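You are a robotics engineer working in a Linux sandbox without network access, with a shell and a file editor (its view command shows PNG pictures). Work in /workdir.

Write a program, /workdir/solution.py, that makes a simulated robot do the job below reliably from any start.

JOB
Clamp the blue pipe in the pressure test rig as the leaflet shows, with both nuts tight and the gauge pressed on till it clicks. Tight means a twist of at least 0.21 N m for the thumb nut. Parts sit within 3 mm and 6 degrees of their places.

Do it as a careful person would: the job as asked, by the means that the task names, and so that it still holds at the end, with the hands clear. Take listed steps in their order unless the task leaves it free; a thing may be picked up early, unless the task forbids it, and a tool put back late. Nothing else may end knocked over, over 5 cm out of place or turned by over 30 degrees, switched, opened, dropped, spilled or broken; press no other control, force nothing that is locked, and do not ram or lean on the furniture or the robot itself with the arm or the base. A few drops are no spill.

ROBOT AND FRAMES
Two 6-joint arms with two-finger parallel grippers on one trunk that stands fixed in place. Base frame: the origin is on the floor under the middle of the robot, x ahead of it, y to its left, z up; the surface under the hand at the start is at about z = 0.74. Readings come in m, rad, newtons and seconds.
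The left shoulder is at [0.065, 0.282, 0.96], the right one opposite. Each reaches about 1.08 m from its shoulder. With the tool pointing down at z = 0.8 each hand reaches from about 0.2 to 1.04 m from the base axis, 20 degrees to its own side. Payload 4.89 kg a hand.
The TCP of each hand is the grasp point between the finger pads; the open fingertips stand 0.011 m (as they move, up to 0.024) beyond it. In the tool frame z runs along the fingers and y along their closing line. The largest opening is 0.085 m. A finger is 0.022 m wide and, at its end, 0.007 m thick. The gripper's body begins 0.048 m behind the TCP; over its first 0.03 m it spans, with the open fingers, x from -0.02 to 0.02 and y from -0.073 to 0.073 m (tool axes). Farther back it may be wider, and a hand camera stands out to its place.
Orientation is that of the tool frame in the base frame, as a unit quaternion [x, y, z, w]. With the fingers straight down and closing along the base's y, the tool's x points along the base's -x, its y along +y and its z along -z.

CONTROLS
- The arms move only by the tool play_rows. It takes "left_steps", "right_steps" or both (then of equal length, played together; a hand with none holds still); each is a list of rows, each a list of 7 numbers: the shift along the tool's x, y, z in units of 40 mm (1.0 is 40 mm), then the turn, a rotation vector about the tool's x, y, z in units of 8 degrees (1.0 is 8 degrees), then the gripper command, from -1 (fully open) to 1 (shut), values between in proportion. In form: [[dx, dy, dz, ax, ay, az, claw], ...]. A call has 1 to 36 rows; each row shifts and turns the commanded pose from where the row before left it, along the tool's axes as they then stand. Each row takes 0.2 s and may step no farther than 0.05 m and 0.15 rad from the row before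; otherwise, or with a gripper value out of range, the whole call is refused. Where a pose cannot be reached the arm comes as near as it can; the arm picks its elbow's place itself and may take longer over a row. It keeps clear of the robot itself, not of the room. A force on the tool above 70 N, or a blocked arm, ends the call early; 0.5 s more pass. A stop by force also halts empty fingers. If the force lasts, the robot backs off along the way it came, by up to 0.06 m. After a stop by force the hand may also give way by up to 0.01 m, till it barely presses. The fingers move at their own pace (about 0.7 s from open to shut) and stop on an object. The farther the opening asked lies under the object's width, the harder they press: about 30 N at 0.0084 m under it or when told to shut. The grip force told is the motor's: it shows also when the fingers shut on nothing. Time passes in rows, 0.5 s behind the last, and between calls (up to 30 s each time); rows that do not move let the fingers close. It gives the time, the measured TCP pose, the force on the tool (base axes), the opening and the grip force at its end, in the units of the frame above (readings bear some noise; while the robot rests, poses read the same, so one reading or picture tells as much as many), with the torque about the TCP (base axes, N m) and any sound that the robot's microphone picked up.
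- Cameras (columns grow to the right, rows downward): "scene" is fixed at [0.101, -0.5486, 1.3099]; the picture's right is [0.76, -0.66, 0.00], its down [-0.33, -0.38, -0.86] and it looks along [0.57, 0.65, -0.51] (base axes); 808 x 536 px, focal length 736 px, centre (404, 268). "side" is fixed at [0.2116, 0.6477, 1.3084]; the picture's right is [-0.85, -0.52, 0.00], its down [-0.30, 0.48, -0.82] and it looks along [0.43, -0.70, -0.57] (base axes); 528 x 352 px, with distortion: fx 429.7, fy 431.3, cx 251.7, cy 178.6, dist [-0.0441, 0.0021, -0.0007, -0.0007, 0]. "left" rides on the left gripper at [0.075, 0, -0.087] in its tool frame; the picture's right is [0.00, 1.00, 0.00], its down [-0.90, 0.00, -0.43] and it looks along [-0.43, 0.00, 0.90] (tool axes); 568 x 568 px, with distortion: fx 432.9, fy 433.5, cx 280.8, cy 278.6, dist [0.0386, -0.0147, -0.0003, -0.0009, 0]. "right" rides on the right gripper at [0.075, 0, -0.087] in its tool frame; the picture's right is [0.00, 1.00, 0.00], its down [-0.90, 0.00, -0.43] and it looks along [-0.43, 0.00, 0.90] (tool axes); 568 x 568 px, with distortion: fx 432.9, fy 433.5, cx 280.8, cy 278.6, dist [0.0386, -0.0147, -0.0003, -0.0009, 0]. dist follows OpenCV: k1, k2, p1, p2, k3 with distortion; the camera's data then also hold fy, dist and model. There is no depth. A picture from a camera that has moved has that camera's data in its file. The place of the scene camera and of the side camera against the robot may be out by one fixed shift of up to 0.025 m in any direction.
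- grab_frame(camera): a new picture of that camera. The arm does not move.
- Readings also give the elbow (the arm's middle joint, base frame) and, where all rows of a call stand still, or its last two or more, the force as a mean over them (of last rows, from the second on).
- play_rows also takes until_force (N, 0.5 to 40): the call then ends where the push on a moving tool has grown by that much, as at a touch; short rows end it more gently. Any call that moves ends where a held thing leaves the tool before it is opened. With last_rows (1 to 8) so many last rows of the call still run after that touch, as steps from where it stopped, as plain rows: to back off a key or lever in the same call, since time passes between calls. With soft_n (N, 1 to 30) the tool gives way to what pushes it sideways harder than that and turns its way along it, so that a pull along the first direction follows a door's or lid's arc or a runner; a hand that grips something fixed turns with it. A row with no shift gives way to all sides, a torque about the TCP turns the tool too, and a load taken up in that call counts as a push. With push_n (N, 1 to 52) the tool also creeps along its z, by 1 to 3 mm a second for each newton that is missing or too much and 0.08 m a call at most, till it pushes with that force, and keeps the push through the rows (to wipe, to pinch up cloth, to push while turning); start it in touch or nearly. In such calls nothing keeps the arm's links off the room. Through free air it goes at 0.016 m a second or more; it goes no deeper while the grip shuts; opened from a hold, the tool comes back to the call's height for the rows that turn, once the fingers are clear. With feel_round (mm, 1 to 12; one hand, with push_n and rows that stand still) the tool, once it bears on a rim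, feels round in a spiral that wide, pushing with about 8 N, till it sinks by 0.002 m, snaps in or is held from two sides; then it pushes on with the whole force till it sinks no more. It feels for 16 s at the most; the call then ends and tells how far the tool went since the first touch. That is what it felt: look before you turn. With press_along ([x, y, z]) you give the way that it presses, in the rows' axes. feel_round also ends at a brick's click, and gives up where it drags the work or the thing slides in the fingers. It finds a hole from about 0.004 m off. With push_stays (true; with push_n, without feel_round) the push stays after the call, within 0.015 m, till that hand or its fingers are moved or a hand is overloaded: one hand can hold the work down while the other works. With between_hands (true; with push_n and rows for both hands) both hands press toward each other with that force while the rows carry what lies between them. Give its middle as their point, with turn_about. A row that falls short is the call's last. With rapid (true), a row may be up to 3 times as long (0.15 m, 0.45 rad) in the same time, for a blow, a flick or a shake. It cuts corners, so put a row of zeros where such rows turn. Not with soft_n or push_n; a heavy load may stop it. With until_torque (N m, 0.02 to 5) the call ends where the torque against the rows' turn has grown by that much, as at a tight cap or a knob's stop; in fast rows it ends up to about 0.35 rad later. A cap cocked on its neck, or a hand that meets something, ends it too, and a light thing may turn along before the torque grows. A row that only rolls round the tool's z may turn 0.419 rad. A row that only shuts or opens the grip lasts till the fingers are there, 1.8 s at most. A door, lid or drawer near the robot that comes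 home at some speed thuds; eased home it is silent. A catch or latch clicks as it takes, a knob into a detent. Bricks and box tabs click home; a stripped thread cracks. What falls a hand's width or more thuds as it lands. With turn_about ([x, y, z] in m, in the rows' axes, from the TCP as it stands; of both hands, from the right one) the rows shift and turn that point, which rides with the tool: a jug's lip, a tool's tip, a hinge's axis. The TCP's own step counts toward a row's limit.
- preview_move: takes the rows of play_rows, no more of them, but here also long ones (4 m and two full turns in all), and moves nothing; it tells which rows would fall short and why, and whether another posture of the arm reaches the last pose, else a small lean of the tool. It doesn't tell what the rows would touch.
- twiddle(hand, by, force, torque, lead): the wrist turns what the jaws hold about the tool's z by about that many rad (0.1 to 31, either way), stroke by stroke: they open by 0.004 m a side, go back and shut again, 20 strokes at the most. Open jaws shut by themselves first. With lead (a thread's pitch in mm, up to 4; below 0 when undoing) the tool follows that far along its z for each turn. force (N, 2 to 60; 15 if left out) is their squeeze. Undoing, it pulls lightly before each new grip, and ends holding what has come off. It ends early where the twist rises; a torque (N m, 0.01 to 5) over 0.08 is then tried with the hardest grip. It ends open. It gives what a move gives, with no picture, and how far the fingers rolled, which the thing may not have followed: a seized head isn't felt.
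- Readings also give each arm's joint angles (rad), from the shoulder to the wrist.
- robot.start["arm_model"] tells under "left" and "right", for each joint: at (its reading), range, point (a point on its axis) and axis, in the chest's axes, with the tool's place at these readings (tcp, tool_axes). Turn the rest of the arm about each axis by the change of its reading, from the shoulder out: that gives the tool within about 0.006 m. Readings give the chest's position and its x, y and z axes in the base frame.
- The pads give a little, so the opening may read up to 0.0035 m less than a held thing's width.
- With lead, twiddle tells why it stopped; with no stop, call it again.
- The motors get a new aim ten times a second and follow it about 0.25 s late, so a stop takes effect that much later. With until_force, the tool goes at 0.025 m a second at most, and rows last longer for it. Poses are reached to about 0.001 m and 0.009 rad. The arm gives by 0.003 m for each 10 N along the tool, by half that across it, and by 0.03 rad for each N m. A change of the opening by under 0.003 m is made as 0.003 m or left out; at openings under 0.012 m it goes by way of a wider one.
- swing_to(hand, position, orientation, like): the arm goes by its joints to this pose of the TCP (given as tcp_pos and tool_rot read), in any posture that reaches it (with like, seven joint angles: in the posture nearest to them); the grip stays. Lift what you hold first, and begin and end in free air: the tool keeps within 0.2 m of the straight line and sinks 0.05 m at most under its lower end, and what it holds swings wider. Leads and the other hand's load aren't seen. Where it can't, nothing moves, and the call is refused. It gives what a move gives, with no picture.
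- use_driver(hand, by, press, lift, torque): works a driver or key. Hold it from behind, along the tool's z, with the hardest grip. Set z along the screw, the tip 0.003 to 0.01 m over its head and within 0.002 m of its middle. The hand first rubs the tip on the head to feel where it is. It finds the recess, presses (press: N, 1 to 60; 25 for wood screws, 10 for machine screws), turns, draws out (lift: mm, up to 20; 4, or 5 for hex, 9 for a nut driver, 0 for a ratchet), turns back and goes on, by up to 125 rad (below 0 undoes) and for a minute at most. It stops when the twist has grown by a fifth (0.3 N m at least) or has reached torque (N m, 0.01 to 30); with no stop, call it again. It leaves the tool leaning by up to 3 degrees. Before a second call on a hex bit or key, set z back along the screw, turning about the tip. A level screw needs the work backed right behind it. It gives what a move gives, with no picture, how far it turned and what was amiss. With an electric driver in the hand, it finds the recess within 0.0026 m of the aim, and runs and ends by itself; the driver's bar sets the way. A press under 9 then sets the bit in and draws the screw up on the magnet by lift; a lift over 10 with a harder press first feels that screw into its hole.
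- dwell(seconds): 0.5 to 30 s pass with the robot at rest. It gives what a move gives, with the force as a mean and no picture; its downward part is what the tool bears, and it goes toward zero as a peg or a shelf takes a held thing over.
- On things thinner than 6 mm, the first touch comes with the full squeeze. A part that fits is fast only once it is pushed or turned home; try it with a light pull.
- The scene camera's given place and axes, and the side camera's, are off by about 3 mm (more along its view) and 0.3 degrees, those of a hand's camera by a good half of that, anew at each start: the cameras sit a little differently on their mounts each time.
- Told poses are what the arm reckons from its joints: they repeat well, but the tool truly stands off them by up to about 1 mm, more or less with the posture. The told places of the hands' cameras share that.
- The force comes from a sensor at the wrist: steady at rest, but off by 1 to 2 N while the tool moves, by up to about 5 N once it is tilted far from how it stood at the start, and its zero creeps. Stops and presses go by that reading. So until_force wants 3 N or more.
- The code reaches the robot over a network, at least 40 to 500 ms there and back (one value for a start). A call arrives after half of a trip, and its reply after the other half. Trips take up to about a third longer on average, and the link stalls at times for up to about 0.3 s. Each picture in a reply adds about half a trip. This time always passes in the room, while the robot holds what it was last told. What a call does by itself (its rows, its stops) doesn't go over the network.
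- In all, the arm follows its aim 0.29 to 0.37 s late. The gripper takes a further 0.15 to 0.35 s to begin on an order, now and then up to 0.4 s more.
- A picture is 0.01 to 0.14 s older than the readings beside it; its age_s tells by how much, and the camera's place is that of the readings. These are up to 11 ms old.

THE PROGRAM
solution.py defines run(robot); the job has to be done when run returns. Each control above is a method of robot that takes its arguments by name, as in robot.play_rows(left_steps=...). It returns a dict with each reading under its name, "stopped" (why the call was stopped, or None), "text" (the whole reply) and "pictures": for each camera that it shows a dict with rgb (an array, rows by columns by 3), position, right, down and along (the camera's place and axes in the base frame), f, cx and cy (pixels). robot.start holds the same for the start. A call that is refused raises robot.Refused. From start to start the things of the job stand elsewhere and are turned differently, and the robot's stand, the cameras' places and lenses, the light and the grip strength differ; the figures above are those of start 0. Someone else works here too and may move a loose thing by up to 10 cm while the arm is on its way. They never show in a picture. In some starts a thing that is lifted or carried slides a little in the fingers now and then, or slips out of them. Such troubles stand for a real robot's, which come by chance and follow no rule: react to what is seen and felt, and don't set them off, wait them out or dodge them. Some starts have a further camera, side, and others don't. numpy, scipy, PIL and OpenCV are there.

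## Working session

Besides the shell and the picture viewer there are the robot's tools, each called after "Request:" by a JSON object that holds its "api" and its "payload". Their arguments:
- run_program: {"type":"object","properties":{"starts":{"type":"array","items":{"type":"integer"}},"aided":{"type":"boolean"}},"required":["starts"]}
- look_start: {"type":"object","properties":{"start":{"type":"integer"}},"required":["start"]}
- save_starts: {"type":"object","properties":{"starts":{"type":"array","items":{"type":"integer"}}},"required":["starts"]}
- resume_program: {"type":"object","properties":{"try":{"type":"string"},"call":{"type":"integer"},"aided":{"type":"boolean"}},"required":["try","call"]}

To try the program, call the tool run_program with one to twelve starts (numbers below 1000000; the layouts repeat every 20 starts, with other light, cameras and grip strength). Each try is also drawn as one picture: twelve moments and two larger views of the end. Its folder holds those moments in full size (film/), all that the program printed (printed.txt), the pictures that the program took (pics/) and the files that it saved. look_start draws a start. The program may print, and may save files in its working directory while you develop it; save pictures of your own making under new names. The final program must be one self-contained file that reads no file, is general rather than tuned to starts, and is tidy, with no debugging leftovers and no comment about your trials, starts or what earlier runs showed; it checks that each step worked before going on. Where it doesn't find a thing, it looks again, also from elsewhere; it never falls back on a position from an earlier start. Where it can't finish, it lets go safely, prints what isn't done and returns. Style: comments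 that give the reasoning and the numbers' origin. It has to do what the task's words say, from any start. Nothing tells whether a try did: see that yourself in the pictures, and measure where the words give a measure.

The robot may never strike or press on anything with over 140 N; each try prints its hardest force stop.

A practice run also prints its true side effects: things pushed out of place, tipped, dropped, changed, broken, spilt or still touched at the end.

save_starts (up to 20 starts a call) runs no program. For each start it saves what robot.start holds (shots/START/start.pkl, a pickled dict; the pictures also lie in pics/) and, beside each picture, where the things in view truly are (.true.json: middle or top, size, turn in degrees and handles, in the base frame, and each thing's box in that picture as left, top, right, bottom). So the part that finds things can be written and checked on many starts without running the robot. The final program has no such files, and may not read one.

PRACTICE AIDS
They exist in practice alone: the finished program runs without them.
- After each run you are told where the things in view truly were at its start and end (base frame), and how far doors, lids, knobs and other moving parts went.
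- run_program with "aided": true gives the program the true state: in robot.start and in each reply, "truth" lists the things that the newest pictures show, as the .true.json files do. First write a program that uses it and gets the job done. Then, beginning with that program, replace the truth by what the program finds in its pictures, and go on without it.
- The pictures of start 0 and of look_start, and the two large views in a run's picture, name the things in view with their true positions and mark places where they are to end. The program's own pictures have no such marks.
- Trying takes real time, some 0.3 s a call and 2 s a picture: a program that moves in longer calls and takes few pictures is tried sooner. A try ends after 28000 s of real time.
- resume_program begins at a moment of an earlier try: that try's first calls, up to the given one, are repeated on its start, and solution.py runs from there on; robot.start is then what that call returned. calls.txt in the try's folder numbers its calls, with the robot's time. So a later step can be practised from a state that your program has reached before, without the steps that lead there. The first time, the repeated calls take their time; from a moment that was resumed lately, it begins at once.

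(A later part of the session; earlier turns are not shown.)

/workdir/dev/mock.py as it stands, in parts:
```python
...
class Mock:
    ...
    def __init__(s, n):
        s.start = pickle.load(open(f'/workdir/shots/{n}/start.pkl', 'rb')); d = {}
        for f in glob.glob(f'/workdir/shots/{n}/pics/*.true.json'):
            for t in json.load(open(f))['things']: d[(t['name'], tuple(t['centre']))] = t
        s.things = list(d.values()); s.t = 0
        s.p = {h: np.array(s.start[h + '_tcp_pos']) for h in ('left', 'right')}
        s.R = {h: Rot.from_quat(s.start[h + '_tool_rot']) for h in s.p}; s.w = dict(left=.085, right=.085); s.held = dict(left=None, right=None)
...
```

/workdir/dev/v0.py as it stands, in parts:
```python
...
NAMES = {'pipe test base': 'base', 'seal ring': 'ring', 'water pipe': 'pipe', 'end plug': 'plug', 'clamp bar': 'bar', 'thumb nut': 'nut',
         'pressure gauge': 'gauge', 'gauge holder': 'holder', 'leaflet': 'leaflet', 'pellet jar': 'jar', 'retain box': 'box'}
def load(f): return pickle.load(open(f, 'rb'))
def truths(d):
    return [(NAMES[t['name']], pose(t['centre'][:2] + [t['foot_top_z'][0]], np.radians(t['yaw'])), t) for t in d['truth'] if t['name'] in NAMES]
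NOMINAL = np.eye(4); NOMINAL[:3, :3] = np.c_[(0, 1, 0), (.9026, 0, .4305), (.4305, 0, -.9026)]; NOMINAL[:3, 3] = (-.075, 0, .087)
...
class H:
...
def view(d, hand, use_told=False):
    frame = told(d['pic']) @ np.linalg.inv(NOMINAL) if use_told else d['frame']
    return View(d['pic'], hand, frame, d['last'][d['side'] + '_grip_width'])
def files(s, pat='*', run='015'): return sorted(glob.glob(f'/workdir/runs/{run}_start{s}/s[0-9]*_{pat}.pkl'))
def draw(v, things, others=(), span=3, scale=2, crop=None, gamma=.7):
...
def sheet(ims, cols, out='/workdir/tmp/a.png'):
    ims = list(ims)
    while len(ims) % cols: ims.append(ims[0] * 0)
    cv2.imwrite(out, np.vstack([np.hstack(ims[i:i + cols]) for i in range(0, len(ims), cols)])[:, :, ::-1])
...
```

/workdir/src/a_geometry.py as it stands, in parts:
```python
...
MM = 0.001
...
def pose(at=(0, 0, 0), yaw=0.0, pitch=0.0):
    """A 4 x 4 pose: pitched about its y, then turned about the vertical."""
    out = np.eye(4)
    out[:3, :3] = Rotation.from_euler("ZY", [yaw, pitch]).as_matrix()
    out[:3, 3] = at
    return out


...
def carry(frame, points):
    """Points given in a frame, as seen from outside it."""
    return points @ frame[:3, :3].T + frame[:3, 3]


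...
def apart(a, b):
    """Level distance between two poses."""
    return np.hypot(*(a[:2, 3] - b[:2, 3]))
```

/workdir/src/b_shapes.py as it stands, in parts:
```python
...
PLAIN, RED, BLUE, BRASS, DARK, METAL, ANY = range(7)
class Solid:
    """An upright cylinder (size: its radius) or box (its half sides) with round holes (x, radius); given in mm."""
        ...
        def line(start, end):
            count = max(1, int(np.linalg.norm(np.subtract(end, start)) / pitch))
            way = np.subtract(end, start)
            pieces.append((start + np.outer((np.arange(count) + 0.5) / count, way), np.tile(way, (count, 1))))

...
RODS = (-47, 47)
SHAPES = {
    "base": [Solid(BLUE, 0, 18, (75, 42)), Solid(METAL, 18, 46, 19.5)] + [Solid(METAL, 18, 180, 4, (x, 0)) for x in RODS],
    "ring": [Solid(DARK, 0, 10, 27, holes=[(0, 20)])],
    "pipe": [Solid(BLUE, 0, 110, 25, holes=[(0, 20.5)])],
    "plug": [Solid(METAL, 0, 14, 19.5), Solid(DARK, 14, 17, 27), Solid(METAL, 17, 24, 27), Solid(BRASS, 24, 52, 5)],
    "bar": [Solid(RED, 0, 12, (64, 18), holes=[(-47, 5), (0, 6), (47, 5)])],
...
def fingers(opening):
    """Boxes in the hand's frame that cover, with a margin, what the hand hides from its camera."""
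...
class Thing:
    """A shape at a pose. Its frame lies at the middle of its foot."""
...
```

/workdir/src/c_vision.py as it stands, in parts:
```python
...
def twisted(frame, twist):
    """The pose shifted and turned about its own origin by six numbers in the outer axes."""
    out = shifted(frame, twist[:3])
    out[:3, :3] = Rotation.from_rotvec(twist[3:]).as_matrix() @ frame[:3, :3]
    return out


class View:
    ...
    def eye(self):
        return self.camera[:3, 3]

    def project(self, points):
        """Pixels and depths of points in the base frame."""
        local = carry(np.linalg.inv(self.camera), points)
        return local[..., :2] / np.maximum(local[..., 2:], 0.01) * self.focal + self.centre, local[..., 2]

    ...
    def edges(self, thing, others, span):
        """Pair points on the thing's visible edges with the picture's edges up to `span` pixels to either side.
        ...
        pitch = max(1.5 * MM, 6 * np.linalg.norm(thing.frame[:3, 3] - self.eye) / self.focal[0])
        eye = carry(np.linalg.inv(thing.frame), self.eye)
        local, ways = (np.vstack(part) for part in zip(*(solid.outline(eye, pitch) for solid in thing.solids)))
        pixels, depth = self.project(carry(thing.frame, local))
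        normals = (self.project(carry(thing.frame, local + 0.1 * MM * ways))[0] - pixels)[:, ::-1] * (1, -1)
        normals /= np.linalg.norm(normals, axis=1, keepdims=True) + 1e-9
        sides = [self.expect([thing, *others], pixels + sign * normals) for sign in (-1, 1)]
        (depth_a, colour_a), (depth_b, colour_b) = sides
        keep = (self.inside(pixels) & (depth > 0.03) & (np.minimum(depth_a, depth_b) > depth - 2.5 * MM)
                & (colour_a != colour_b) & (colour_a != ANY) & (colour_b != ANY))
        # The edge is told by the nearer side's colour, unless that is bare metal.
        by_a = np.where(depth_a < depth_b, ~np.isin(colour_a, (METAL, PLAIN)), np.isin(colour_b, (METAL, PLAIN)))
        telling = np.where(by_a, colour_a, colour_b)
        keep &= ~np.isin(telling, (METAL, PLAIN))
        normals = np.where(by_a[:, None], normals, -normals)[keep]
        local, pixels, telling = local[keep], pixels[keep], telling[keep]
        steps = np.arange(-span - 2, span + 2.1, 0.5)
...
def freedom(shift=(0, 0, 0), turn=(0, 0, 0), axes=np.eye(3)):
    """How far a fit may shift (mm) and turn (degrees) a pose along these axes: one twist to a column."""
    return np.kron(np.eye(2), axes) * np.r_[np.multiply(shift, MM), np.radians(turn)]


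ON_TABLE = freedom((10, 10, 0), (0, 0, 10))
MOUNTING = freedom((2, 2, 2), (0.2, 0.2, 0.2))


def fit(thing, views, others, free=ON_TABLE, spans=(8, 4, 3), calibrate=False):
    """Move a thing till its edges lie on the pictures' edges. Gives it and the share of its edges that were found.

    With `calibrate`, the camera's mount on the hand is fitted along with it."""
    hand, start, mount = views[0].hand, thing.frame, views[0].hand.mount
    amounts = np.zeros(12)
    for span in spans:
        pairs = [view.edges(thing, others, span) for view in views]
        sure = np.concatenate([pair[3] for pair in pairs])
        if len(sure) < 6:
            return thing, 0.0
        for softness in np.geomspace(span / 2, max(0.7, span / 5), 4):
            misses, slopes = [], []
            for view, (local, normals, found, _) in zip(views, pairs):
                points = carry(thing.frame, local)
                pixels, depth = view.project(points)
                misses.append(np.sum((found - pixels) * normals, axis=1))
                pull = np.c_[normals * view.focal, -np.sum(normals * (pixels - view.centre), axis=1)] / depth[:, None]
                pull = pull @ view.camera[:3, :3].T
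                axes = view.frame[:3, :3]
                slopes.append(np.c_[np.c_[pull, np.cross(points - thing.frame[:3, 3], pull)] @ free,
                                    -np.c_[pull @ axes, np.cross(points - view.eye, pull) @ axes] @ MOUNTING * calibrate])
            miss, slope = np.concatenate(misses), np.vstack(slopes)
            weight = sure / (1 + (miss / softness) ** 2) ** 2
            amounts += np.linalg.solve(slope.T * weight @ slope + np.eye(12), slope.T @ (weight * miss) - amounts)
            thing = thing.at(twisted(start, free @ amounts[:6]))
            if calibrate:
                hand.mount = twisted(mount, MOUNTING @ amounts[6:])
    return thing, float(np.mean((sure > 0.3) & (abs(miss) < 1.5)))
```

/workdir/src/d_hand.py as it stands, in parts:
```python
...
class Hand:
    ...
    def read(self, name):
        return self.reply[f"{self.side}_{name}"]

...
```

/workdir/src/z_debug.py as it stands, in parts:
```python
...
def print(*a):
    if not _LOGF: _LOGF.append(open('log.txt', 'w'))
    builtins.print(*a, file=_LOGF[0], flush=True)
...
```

View /workdir/tmp/a.png

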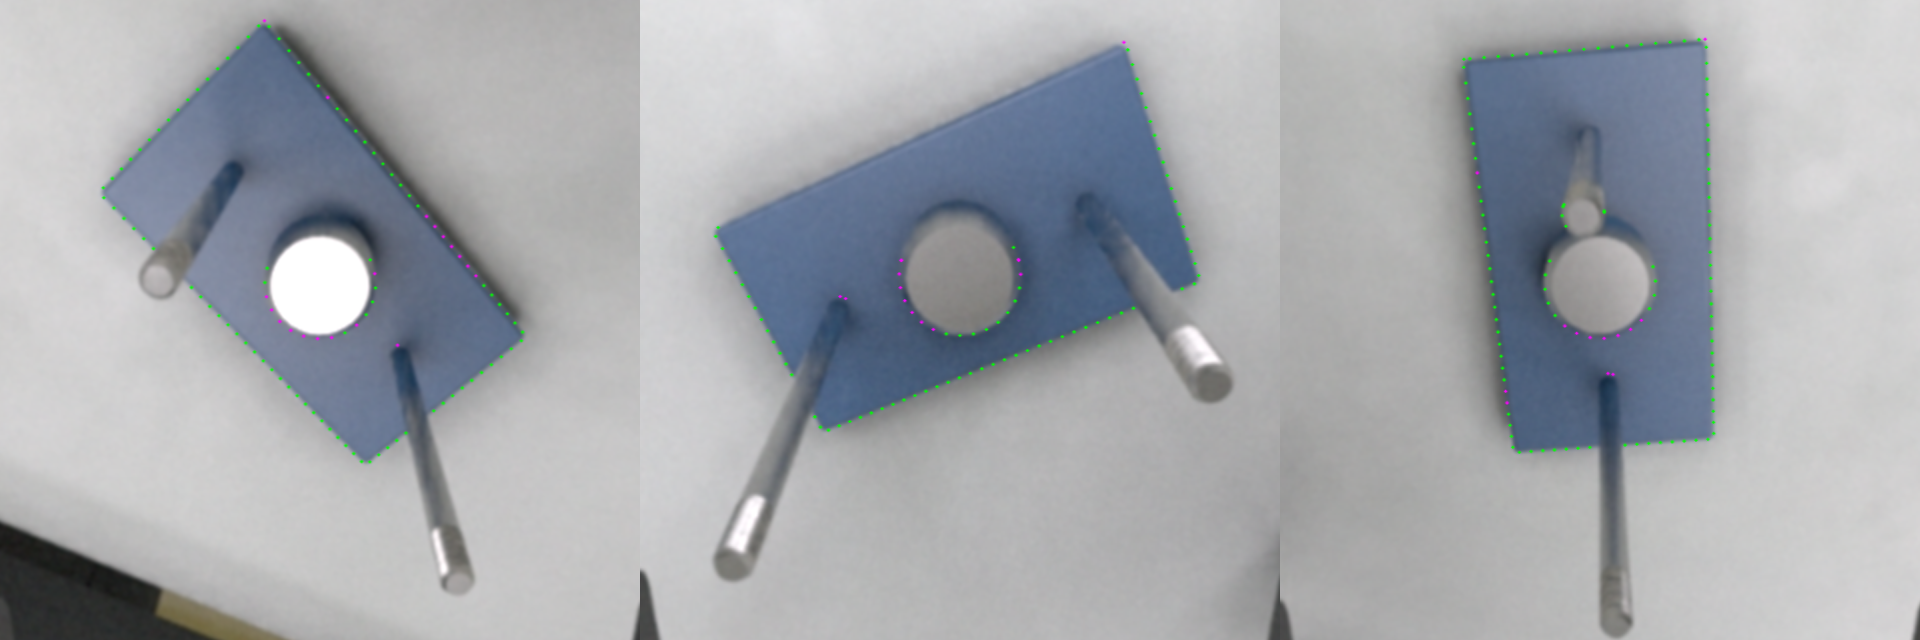

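```bash
cd /workdir; python3 - <<'EOF'
s = open('src/c_vision.py').read()
s = s.replace("(np.minimum(depth_a, depth_b) > depth - 2.5 * MM)", "(np.maximum(depth_a, depth_b) > depth - 1.5 * MM)")
s = s.replace('''MOUNTING = freedom((2, 2, 2), (0.2, 0.2, 0.2))
''', '''FIXED = freedom()
''')
s = s.replace("spans=(8, 4, 3), calibrate=False):", "spans=(8, 4, 3), mounting=FIXED):")
s = s.replace("With `calibrate`, the camera's mount on the hand is fitted along with it.", "The camera's mount is fitted along with it, as far as `mounting` lets it shift and turn about the TCP.")
s = s.replace("np.cross(points - view.eye, pull) @ axes] @ MOUNTING * calibrate])", "np.cross(points - view.frame[:3, 3], pull) @ axes] @ mounting])")
s = s.replace('''            if calibrate:
                hand.mount = twisted(mount, MOUNTING @ amounts[6:])
''', '''            hand.mount = twisted(np.eye(4), mounting @ amounts[6:]) @ mount
''')
open('src/c_vision.py', 'w').write(s)
EOF
cat > tmp/t4.py <<'EOF'
exec(open('/workdir/dev/v0.py').read())
import copy
SHAPES['pads'] = [Solid(DARK, -11.3, 26, (11, 3.5), (0, s * 46.1)) for s in (-1, 1)]
ims = []; out = []
for s in range(12):
    for side in ('left', 'right'):
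        res = []
        for d in [d for d in map(load, files(s, 'survey')[:6]) if d['side'] == side]:
            h = H(); v = view(d, h); v.fingers = [v.fingers[0]] + [Solid(ANY, 0, 60, (12, 10), (0, sg * 60)) for sg in (-1, 1)] + [Solid(ANY, 28, 60, (20, 30), (0, sg * 60)) for sg in (-1, 1)]
            p, q = fit(Thing('pads', v.frame), [v], [], FIXED, (24, 12, 6, 3, 3), freedom((2, 2, 2)))
            res.append(np.r_[(h.mount - NOMINAL)[:3, 3] / MM, q, d['last'][side + '_grip_width'] / MM])
        if s < 2: ims.append(draw(v, [p], scale=2)[600:1060])
        print(s, side[0], np.mean(res, 0), np.std(res, 0)); out.append(np.mean(res, 0))
print(np.mean(out, 0), np.std(out, 0))
sheet(ims[:2], 1)
EOF
python3 tmp/t4.py
```

```text
0 l [ 0.57 -0.63 -2.09  0.57 85.2 ] [0.01 0.01 0.01 0.01 0.  ]
0 r [-1.99 -1.17  4.12  0.57 85.2 ] [0.02 0.01 0.01 0.   0.  ]
1 l [ 0.65 -0.24 -2.1   0.56 85.2 ] [0.03 0.02 0.02 0.   0.  ]
1 r [-1.15  0.79  1.37  0.58 85.2 ] [0.01 0.01 0.02 0.   0.  ]
2 l [ 0.   -0.56 -1.27  0.53 85.2 ] [0.02 0.01 0.01 0.03 0.  ]
2 r [ 1.19 -1.05  1.74  0.56 85.2 ] [0.03 0.01 0.02 0.01 0.  ]
3 l [ 0.63 -0.78  0.92  0.52 85.1 ] [0.04 0.03 0.06 0.03 0.  ]
3 r [-0.02 -0.63 -1.75  0.57 85.1 ] [0.02 0.01 0.02 0.01 0.  ]
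4 l [-0.54  0.16  1.91  0.53 85.1 ] [0.03 0.01 0.03 0.   0.  ]
4 r [ 2.1   0.06 -0.91  0.56 85.1 ] [0.02 0.01 0.02 0.01 0.  ]
5 l [ 2.14 -1.57 -1.94  0.51 85.3 ] [0.02 0.01 0.02 0.05 0.  ]
5 r [ 1.92 -0.61  0.41  0.55 85.3 ] [0.01 0.01 0.   0.01 0.  ]
6 l [-2.83  1.84  3.69  0.55 85.2 ] [0.07 0.03 0.03 0.01 0.  ]
6 r [-0.15 -0.17  0.15  0.58 85.2 ] [0.01 0.   0.01 0.01 0.  ]
7 l [ 0.6   1.17 -1.12  0.55 85.2 ] [0.02 0.01 0.02 0.03 0.  ]
7 r [-0.4  -0.62  2.78  0.59 85.2 ] [0.05 0.01 0.01 0.03 0.  ]
8 l [-1.1   0.74 -1.38  0.56 85.3 ] [0.03 0.01 0.02 0.01 0.  ]
8 r [ 0.87  1.61 -2.11  0.55 85.3 ] [0.04 0.02 0.03 0.04 0.  ]
9 l [ 0.42 -1.25 -1.29  0.54 85.2 ] [0.03 0.01 0.04 0.01 0.  ]
9 r [ 0.29 -0.2  -1.81  0.52 85.2 ] [0.03 0.01 0.02 0.02 0.  ]
10 l [-0.02  0.8   1.55  0.54 85.3 ] [0.02 0.   0.02 0.04 0.  ]
10 r [ 2.68  0.49 -0.27  0.56 85.3 ] [0.01 0.01 0.01 0.01 0.  ]
11 l [ 0.14  2.08  2.76  0.58 85.2 ] [0.04 0.01 0.03 0.01 0.  ]
11 r [-0.79 -0.73 -1.86  0.55 85.2 ] [0.01 0.01 0.01 0.01 0.  ]
[ 0.22 -0.02  0.06  0.55 85.21] [1.26 0.99 1.96 0.02 0.06]
```

View /workdir/tmp/a.png

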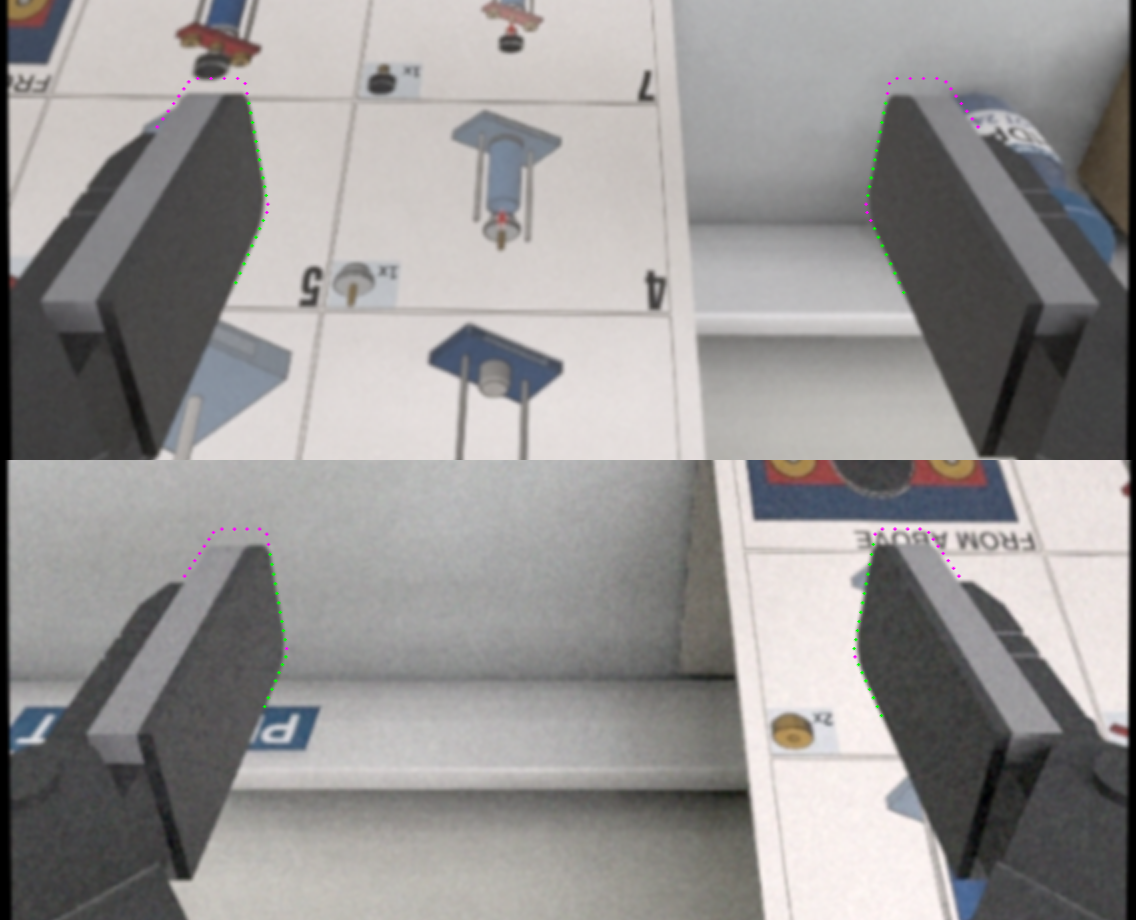

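```bash
cd /workdir; cat >> dev/v0.py <<'EOF'
def calibrated(s, run='015'):
    """Hands with mounts fitted on the pads and the rig; the rig's pose by hand."""
    hands, bases = {}, {}
    rigs = [load(f) for f in files(s, 'rig', run)]
    for side in ('left', 'right'):
        h = hands[side] = H()
        for d in [d for d in map(load, files(s, 'survey', run)[:6]) if d['side'] == side][:1]:
            v = view(d, h); v.fingers = [Solid(ANY, 24, 60, (20, 30), (0, sg * 60)) for sg in (-1, 1)]
            fit(Thing('pads', v.frame), [v], [], FIXED, (24, 12, 6, 3, 3), freedom((2, 2, 2)))
        ds = [d for d in rigs if d['side'] == side][:3]
        if ds:
            things = [Thing(k_, F) for k_, F, t in truths(ds[0]) if k_ in SHAPES]
            base = [t for t in things if t.kind == 'base'][0]; others = [t for t in things if t is not base]
            h.before = h.mount.copy(); h.views = [view(d, h) for d in ds]; h.others = others; h.true = base
            bases[side], h.q = fit(base, h.views, others, spans=(8, 4, 3, 3), mounting=freedom((.05, .05, .05), (.2, .2, .2)))
    return hands, bases
EOF
python3 - <<'EOF'
s = open('/workdir/src/b_shapes.py').read()
s = s.replace('''    "base": [Solid(BLUE, 0, 18, (75, 42)), Solid(METAL, 18, 46, 19.5)] + [Solid(METAL, 18, 180, 4, (x, 0)) for x in RODS],
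''', '''    "pads": [Solid(DARK, -11.3, 26, (11, 0.5), (0, y)) for y in (-43.1, 43.1)],
    "base": [Solid(BLUE, 1, 17, (75, 42)), Solid(BLUE, 0, 18, (74, 41)), Solid(METAL, 18, 43, 19.5), Solid(METAL, 43, 46, 17)]
            + [Solid(METAL, 18, 180, 4, (x, 0)) for x in RODS],
''')
open('/workdir/src/b_shapes.py', 'w').write(s)
EOF
cat > tmp/t5.py <<'EOF'
exec(open('/workdir/dev/v0.py').read())
import collections
R = collections.defaultdict(list); Q = collections.defaultdict(list); E = collections.defaultdict(list)
def collect(t, v, others, tag):
    local, n, found, sure = v.edges(t, others, 5)
    px, depth = v.project(carry(t.frame, local)); miss = np.sum((found - px) * n, 1) * depth / 433 / MM
    zs = sorted({round(z / MM, 1) for so in t.solids for z in (so.low, so.high)})
    for p, m, s_ in zip(local / MM, miss, sure):
        z = round(p[2], 1); z = z if z in zs else 'side'
        if t.kind in ('base', 'bar'):
            r = 'x' if abs(p[0]) > (73.9 if t.kind == 'base' else 63) else 'y' if abs(p[1]) > (40.9 if t.kind == 'base' else 17.2) else 'rod' if abs(p[0]) > 30 else 'mid'
        else: r = round(np.hypot(*p[:2]), 1)
        R[(t.kind, tag, str(r), str(z))].append(m if s_ > .3 else np.nan)
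for s in range(12):
    hands, bases = calibrated(s)
    for side, b in bases.items():
        h = hands[side]
        if '-v' in sys.argv: print(s, side[0], 'err', (b.frame - h.true.frame)[:2, 3] / MM, f'q {h.q:.2f}', (h.mount @ np.linalg.inv(h.before))[:3, 3] / MM, np.degrees(Rotation.from_matrix(h.mount[:3, :3] @ NOMINAL[:3, :3].T).as_rotvec()))
        for v in h.views: collect(b, v, h.others, 'rig')
    for f in files(s):
        d = load(f); tag = d['tag'].split()
        if tag[0] not in ('high', 'low', 'round') or tag[1] not in sys.argv: continue
        v = view(d, hands[d['side']]); T = [(Thing(k, F), t) for k, F, t in truths(d) if k in SHAPES]
        t, tr = min([a for a in T if a[0].kind == tag[1]], key=lambda a: apart(a[0].frame, v.frame), default=(None, None))
        if t is None or tr['tilt'] > 1 or apart(t.frame, v.frame) > .03: continue
        others = [a[0] for a in T if a[0] is not t]
        t2, q = fit(t, [v], others); Q[t.kind, tag[0]].append(q); E[t.kind, tag[0]].append(carry(np.linalg.inv(v.frame), t2.frame[:3, 3])[:2] / MM - carry(np.linalg.inv(v.frame), t.frame[:3, 3])[:2] / MM)
        if tag[0] != 'high': collect(t2, v, others, 'close')
for k in sorted(R):
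    a = np.array(R[k])
    if len(a) > 40 and k[0] in sys.argv: print(k, len(a), f'found {np.mean(np.isfinite(a)):.2f}', np.nanpercentile(a, [25, 50, 75]) if np.isfinite(a).any() else '')
for k in Q: print(k, len(Q[k]), 'q', np.percentile(Q[k], [0, 50]), 'err', np.mean(E[k], 0), np.std(E[k], 0))
EOF
python3 tmp/t5.py -v base ring pipe plug bar nut gauge
```

```text
0 l err [ 0.23 -0.54] q 0.60 [-0.01  0.01  0.01] [0.02 0.33 0.  ]
0 r err [ 0.5  -1.31] q 0.60 [-0.  0.  0.] [0.19 0.26 0.  ]
1 l err [-0.37  0.35] q 0.67 [-0.02 -0.    0.01] [ 0.07  0.32 -0.  ]
1 r err [-0.44 -0.02] q 0.63 [-0.01  0.01  0.  ] [ 0.08  0.31 -0.  ]
2 l err [ 0.33 -0.18] q 0.64 [-0.01 -0.01  0.01] [-0.05  0.09  0.  ]
2 r err [-0.19 -0.37] q 0.71 [0.   0.   0.01] [ 0.01 -0.09  0.  ]
3 l err [0.13 0.61] q 0.61 [-0.01 -0.01  0.02] [0.03 0.26 0.  ]
3 r err [-0.1  -0.11] q 0.65 [0.   0.02 0.01] [ 0.06  0.25 -0.  ]
4 l err [-0.22  0.64] q 0.66 [-0.02 -0.    0.02] [ 0.07  0.23 -0.01]
4 r err [0.14 0.25] q 0.62 [-0.01  0.    0.  ] [ 0.05  0.21 -0.  ]
5 l err [ 0.48 -0.14] q 0.63 [-0.02  0.    0.01] [-0.11 -0.01 -0.  ]
6 r err [0.3  0.11] q 0.61 [-0.01 -0.01  0.01] [ 0.17  0.22 -0.01]
7 l err [0.58 0.23] q 0.64 [-0.02  0.    0.01] [-0.02  0.33  0.  ]
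8 l err [ 0.3  -0.18] q 0.58 [-0.01  0.   -0.  ] [-0.05  0.04  0.  ]
9 l err [-0.61  0.5 ] q 0.59 [-0.01  0.01  0.03] [0.26 0.11 0.  ]
9 r err [-1.71  0.53] q 0.67 [-0.    0.    0.01] [0.1  0.39 0.01]
10 l err [-0.92  0.13] q 0.57 [-0.    0.    0.02] [-0.06  0.16 -0.  ]
10 r err [-0.44 -0.51] q 0.66 [-0.01 -0.01  0.01] [0.14 0.22 0.  ]
11 l err [ 0.11 -0.56] q 0.58 [-0.01 -0.    0.02] [-0.07  0.44 -0.  ]
11 r err [0.14 0.3 ] q 0.71 [-0.    0.    0.01] [0.1  0.41 0.  ]
('bar', 'close', 'mid', '0.0') 111 found 0.84 [-0.05  0.17  0.62]
('bar', 'close', 'mid', '12.0') 110 found 0.73 [-0.3   0.05  0.69]
('bar', 'close', 'rod', '0.0') 159 found 0.68 [-0.9  -0.19  0.17]
('bar', 'close', 'rod', '12.0') 124 found 0.56 [-0.14  0.09  0.38]
('bar', 'close', 'x', '0.0') 373 found 0.46 [-1.08 -0.62 -0.2 ]
('bar', 'close', 'x', '12.0') 417 found 0.97 [-0.89 -0.59 -0.01]
('bar', 'close', 'x', 'side') 288 found 0.64 [-0.66 -0.16  0.06]
('bar', 'close', 'y', '12.0') 2672 found 1.00 [-0.29 -0.2  -0.13]
('base', 'rig', 'mid', '18.0') 437 found 0.64 [-0.14  2.1   2.97]
('base', 'rig', 'mid', '43.0') 607 found 0.92 [-0.21  1.26  1.86]
('base', 'rig', 'mid', 'side') 360 found 0.91 [-0.34 -0.17  0.08]
('base', 'rig', 'rod', '18.0') 776 found 0.03 [0.76 1.6  2.25]
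('base', 'rig', 'rod', '180.0') 419 found 0.96 [-0.09  0.31  0.79]
('base', 'rig', 'rod', 'side') 4210 found 0.35 [-0.06  0.18  0.68]
('base', 'rig', 'x', '1.0') 341 found 0.99 [-0.06  0.06  0.33]
('base', 'rig', 'x', '17.0') 1699 found 0.99 [-0.58 -0.34 -0.06]
('base', 'rig', 'x', '18.0') 681 found 0.98 [-0.13  0.01  0.17]
('base', 'rig', 'x', 'side') 438 found 0.76 [-1.05 -0.61 -0.15]
('base', 'rig', 'y', '1.0') 1328 found 1.00 [-1.02 -0.49 -0.07]
('base', 'rig', 'y', '17.0') 2054 found 0.99 [-0.47 -0.18  0.04]
('base', 'rig', 'y', '18.0') 749 found 0.99 [-0.1   0.18  0.41]
('gauge', 'close', '23.0', '49.0') 363 found 0.95 [0.34 0.58 0.8 ]
('gauge', 'close', '23.0', '50.1') 1070 found 0.88 [0.2  0.42 0.56]
('gauge', 'close', '25.0', '28.0') 510 found 0.84 [-0.71 -0.49 -0.31]
('gauge', 'close', '25.0', '50.0') 766 found 0.90 [-0.74 -0.57 -0.41]
('gauge', 'close', '25.0', 'side') 308 found 0.95 [-0.56 -0.42 -0.26]
('nut', 'close', '14.0', '15.0') 1046 found 1.00 [-0.26 -0.16 -0.04]
('nut', 'close', '14.0', '4.0') 850 found 1.00 [-0.56 -0.38 -0.18]
('nut', 'close', '14.0', 'side') 360 found 1.00 [-0.24 -0.02  0.19]
('pipe', 'close', '25.0', '0.0') 449 found 1.00 [-0.41 -0.24 -0.08]
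('pipe', 'close', '25.0', '110.0') 651 found 0.99 [-0.37 -0.29 -0.18]
('pipe', 'close', '25.0', 'side') 1386 found 0.99 [-0.38 -0.2  -0.06]
('plug', 'close', '27.0', '14.0') 445 found 0.71 [-0.17 -0.07  0.03]
('plug', 'close', '27.0', '17.0') 856 found 0.79 [0.17 0.23 0.3 ]
('plug', 'close', '5.0', '24.0') 165 found 0.99 [-0.17 -0.09 -0.  ]
('plug', 'close', '5.0', '52.0') 176 found 0.95 [-1.17 -1.06 -0.92]
('plug', 'close', '5.0', 'side') 470 found 1.00 [-0.34 -0.26 -0.18]
('ring', 'close', '20.0', '0.0') 707 found 0.43 [-0.79 -0.48  0.42]
('ring', 'close', '20.0', '10.0') 548 found 0.56 [-0.06  0.03  0.15]
('ring', 'close', '27.0', '0.0') 848 found 0.98 [-0.6  -0.44 -0.29]
('ring', 'close', '27.0', '10.0') 1153 found 0.97 [-0.41 -0.32 -0.21]
('ring', 'close', '27.0', 'side') 216 found 0.88 [-0.38 -0.26 -0.16]
('ring', 'high') 12 q [0.79 0.95] err [-0.07  0.1 ] [0.45 0.58]
('ring', 'low') 12 q [0.6  0.74] err [0.38 0.14] [0.32 0.42]
('ring', 'round') 12 q [0.46 0.61] err [0.31 0.13] [0.45 0.38]
('pipe', 'high') 10 q [0.81 0.84] err [-0.21  0.01] [0.3  0.22]
('pipe', 'low') 10 q [0.94 0.96] err [-0.06 -0.07] [0.36 0.21]
('pipe', 'round') 10 q [0.94 0.98] err [-0.04 -0.02] [0.41 0.2 ]
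('plug', 'high') 14 q [0.64 0.71] err [ 0.11 -0.11] [0.72 0.55]
('plug', 'low') 11 q [0.42 0.61] err [ 0.73 -0.04] [0.41 0.43]
('plug', 'round') 11 q [0.81 0.85] err [0.76 0.06] [0.52 0.39]
('bar', 'high') 11 q [0.95 0.98] err [ 0.31 -0.05] [0.64 0.54]
('bar', 'low') 11 q [0.74 0.78] err [0.93 0.03] [0.4  0.46]
('bar', 'round') 11 q [0.41 0.73] err [0.14 0.02] [0.53 0.2 ]
('nut', 'high') 21 q [0.64 0.91] err [-0.47  0.18] [0.58 0.53]
('nut', 'low') 20 q [0.75 0.89] err [0.04 0.22] [0.53 0.44]
('nut', 'round') 20 q [0.79 0.93] err [-0.03  0.19] [0.47 0.39]
('gauge', 'high') 10 q [0.9  0.94] err [-0.14  0.03] [0.68 0.41]
('gauge', 'low') 9 q [0.77 0.9 ] err [0.26 0.01] [0.74 0.39]
('gauge', 'round') 9 q [0.36 0.46] err [-0.04 -0.01] [0.63 0.25]
```

```bash
cd /workdir; cat > tmp/t6.py <<'EOF'
exec(open('/workdir/dev/v0.py').read())
import json
for n in range(20):
    d = {}
    for f in glob.glob(f'/workdir/shots/{n}/pics/*.true.json'):
        for t in json.load(open(f))['things']: d[(t['name'], tuple(t['centre']))] = t
    T = list(d.values()); parts = [t for t in T if NAMES.get(t['name']) in ('ring', 'pipe', 'plug', 'bar', 'nut', 'gauge')]
    L = [t for t in T if t['name'] == 'leaflet'][0]; Li = np.linalg.inv(pose(L['centre'], np.radians(L['yaw'])))
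    loc = [carry(Li, np.array(p['centre'])) for p in parts]
    print(n, L['centre'], L['size'], L['yaw'], 'gap', round(min(np.hypot(max(0, abs(p[0]) - .21), max(0, -.096 - p[1])) for p in loc), 3),
          [(t['name'][-3:], t['centre'][:2], round(min(np.hypot(*np.subtract(p['centre'], t['centre'])[:2]) for p in parts), 2)) for t in T if NAMES.get(t['name']) in ('jar', 'box', None)])
ims = []
for s, i in [(2, 1), (0, 5), (10, 4)]:
    hands, bases = calibrated(s); d = load(files(s, 'survey')[i]); v = view(d, hands[d['side']])
    L = [F for k, F, t in truths(d) if k == 'leaflet'][0]
    F = L @ pose((0, -.0965, 0)); F[:3, :3] = F[:3, :3] @ Rotation.from_euler('x', 60, degrees=True).as_matrix()
    y, x = np.mgrid[160:-10:-.4, 20:230:.4]
    px = v.project(carry(F, np.stack([x, y, 0 * x + 3], -1) * MM))[0].astype('float32')
    im = (255 * np.clip(cv2.remap(v.rgb, px[..., 0], px[..., 1], 1) / 1.5, 0, 1) ** .7).astype('uint8')
    for a in range(20, 230, 20): cv2.line(im, (int((a - 20) * 2.5), 0), (int((a - 20) * 2.5), 500), (0, 255, 0)); cv2.putText(im, str(a), (int((a - 20) * 2.5), 10), 0, .4, (255, 0, 255))
    for a in range(0, 160, 20): cv2.line(im, (0, int((160 - a) * 2.5)), (600, int((160 - a) * 2.5)), (0, 255, 0)); cv2.putText(im, str(a), (0, int((160 - a) * 2.5)), 0, .4, (255, 0, 255))
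    ims.append(im)
sheet(ims, 3)
EOF
python3 tmp/t6.py
```

```text
0 [0.914, 0.06, 0.873] [0.42, 0.193, 0.265] -91.0 gap 0.088 [('jar', [0.95, 0.45], np.float64(0.34)), ('box', [0.93, 0.61], np.float64(0.44))]Traceback (most recent call last):
  File "/workdir/tmp/t6.py", line 8, in <module>
    L = [t for t in T if t['name'] == 'leaflet'][0]; Li = np.linalg.inv(pose(L['centre'], np.radians(L['yaw'])))
        ~~~~~~~~~~~~~~~~~~~~~~~~~~~~~~~~~~~~~~~~^^^
IndexError: list index out of range
```

View /workdir/tmp/a.png

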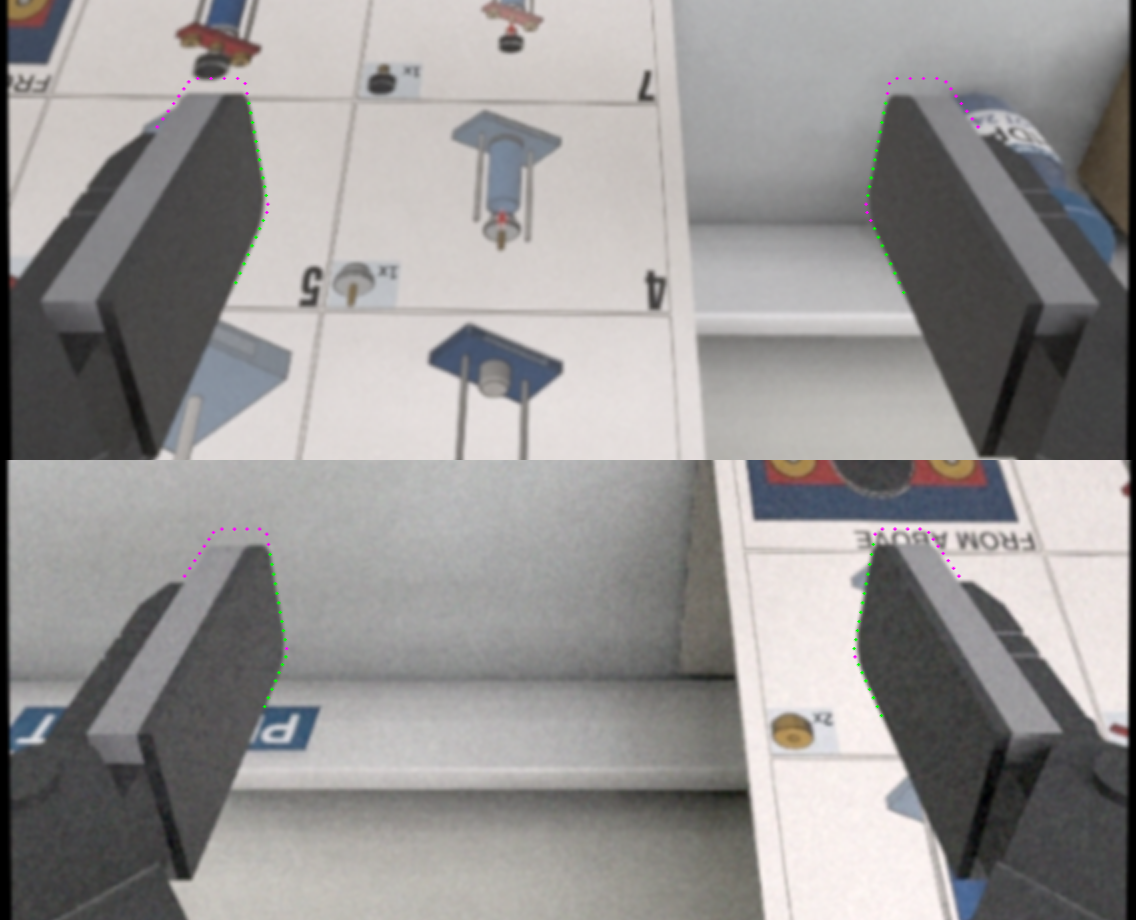

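```bash
cd /workdir; sed -i "s/    L = \[t for t in T if t\['name'\] == 'leaflet'\]\[0\]; Li/    if not any(t['name'] == 'leaflet' for t in T): continue\n    L = [t for t in T if t['name'] == 'leaflet'][0]; Li/; s/round(min(np.hypot(\*np.subtract(p\['centre'\], t\['centre'\])\[:2\]) for p in parts), 2))/float(round(min(np.hypot(*np.subtract(p['centre'], t['centre'])[:2]) for p in parts), 2)))/; s/L\['size'\], //" tmp/t6.py; sed -i "s/L = \[F for k, F, t in truths(d) if k == 'leaflet'\]\[0\]/L = [F for f in files(s, 'survey') for k, F, t in truths(load(f)) if k == 'leaflet'][0]/" tmp/t6.py; python3 tmp/t6.py
```

```text
0 [0.914, 0.06, 0.873] -91.0 gap 0.088 [('jar', [0.95, 0.45], 0.34), ('box', [0.93, 0.61], 0.44)]
2 [0.835, 0.197, 0.873] -85.0 gap 0.109 []
3 [0.876, 0.051, 0.873] -94.0 gap 0.076 []
5 [0.841, 0.054, 0.873] -94.0 gap 0.068 []
6 [0.947, -0.052, 0.873] -88.0 gap 0.083 []
7 [0.849, -0.013, 0.873] -87.0 gap 0.128 [('jar', [0.9, 0.45], 0.38)]
8 [0.9, 0.101, 0.873] -88.0 gap 0.106 []
9 [0.834, -0.123, 0.873] -82.0 gap 0.118 []
10 [0.843, 0.029, 0.873] -88.0 gap 0.167 [('jar', [0.9, 0.4], 0.31)]
11 [0.896, -0.006, 0.873] -89.0 gap 0.073 []
13 [0.898, -0.078, 0.873] -94.0 gap 0.06 []
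14 [0.817, 0.181, 0.873] -80.0 gap 0.056 []
17 [0.89, -0.115, 0.873] -87.0 gap 0.06 [('jar', [0.95, 0.35], 0.32)]
18 [0.886, 0.066, 0.873] -89.0 gap 0.092 []
```

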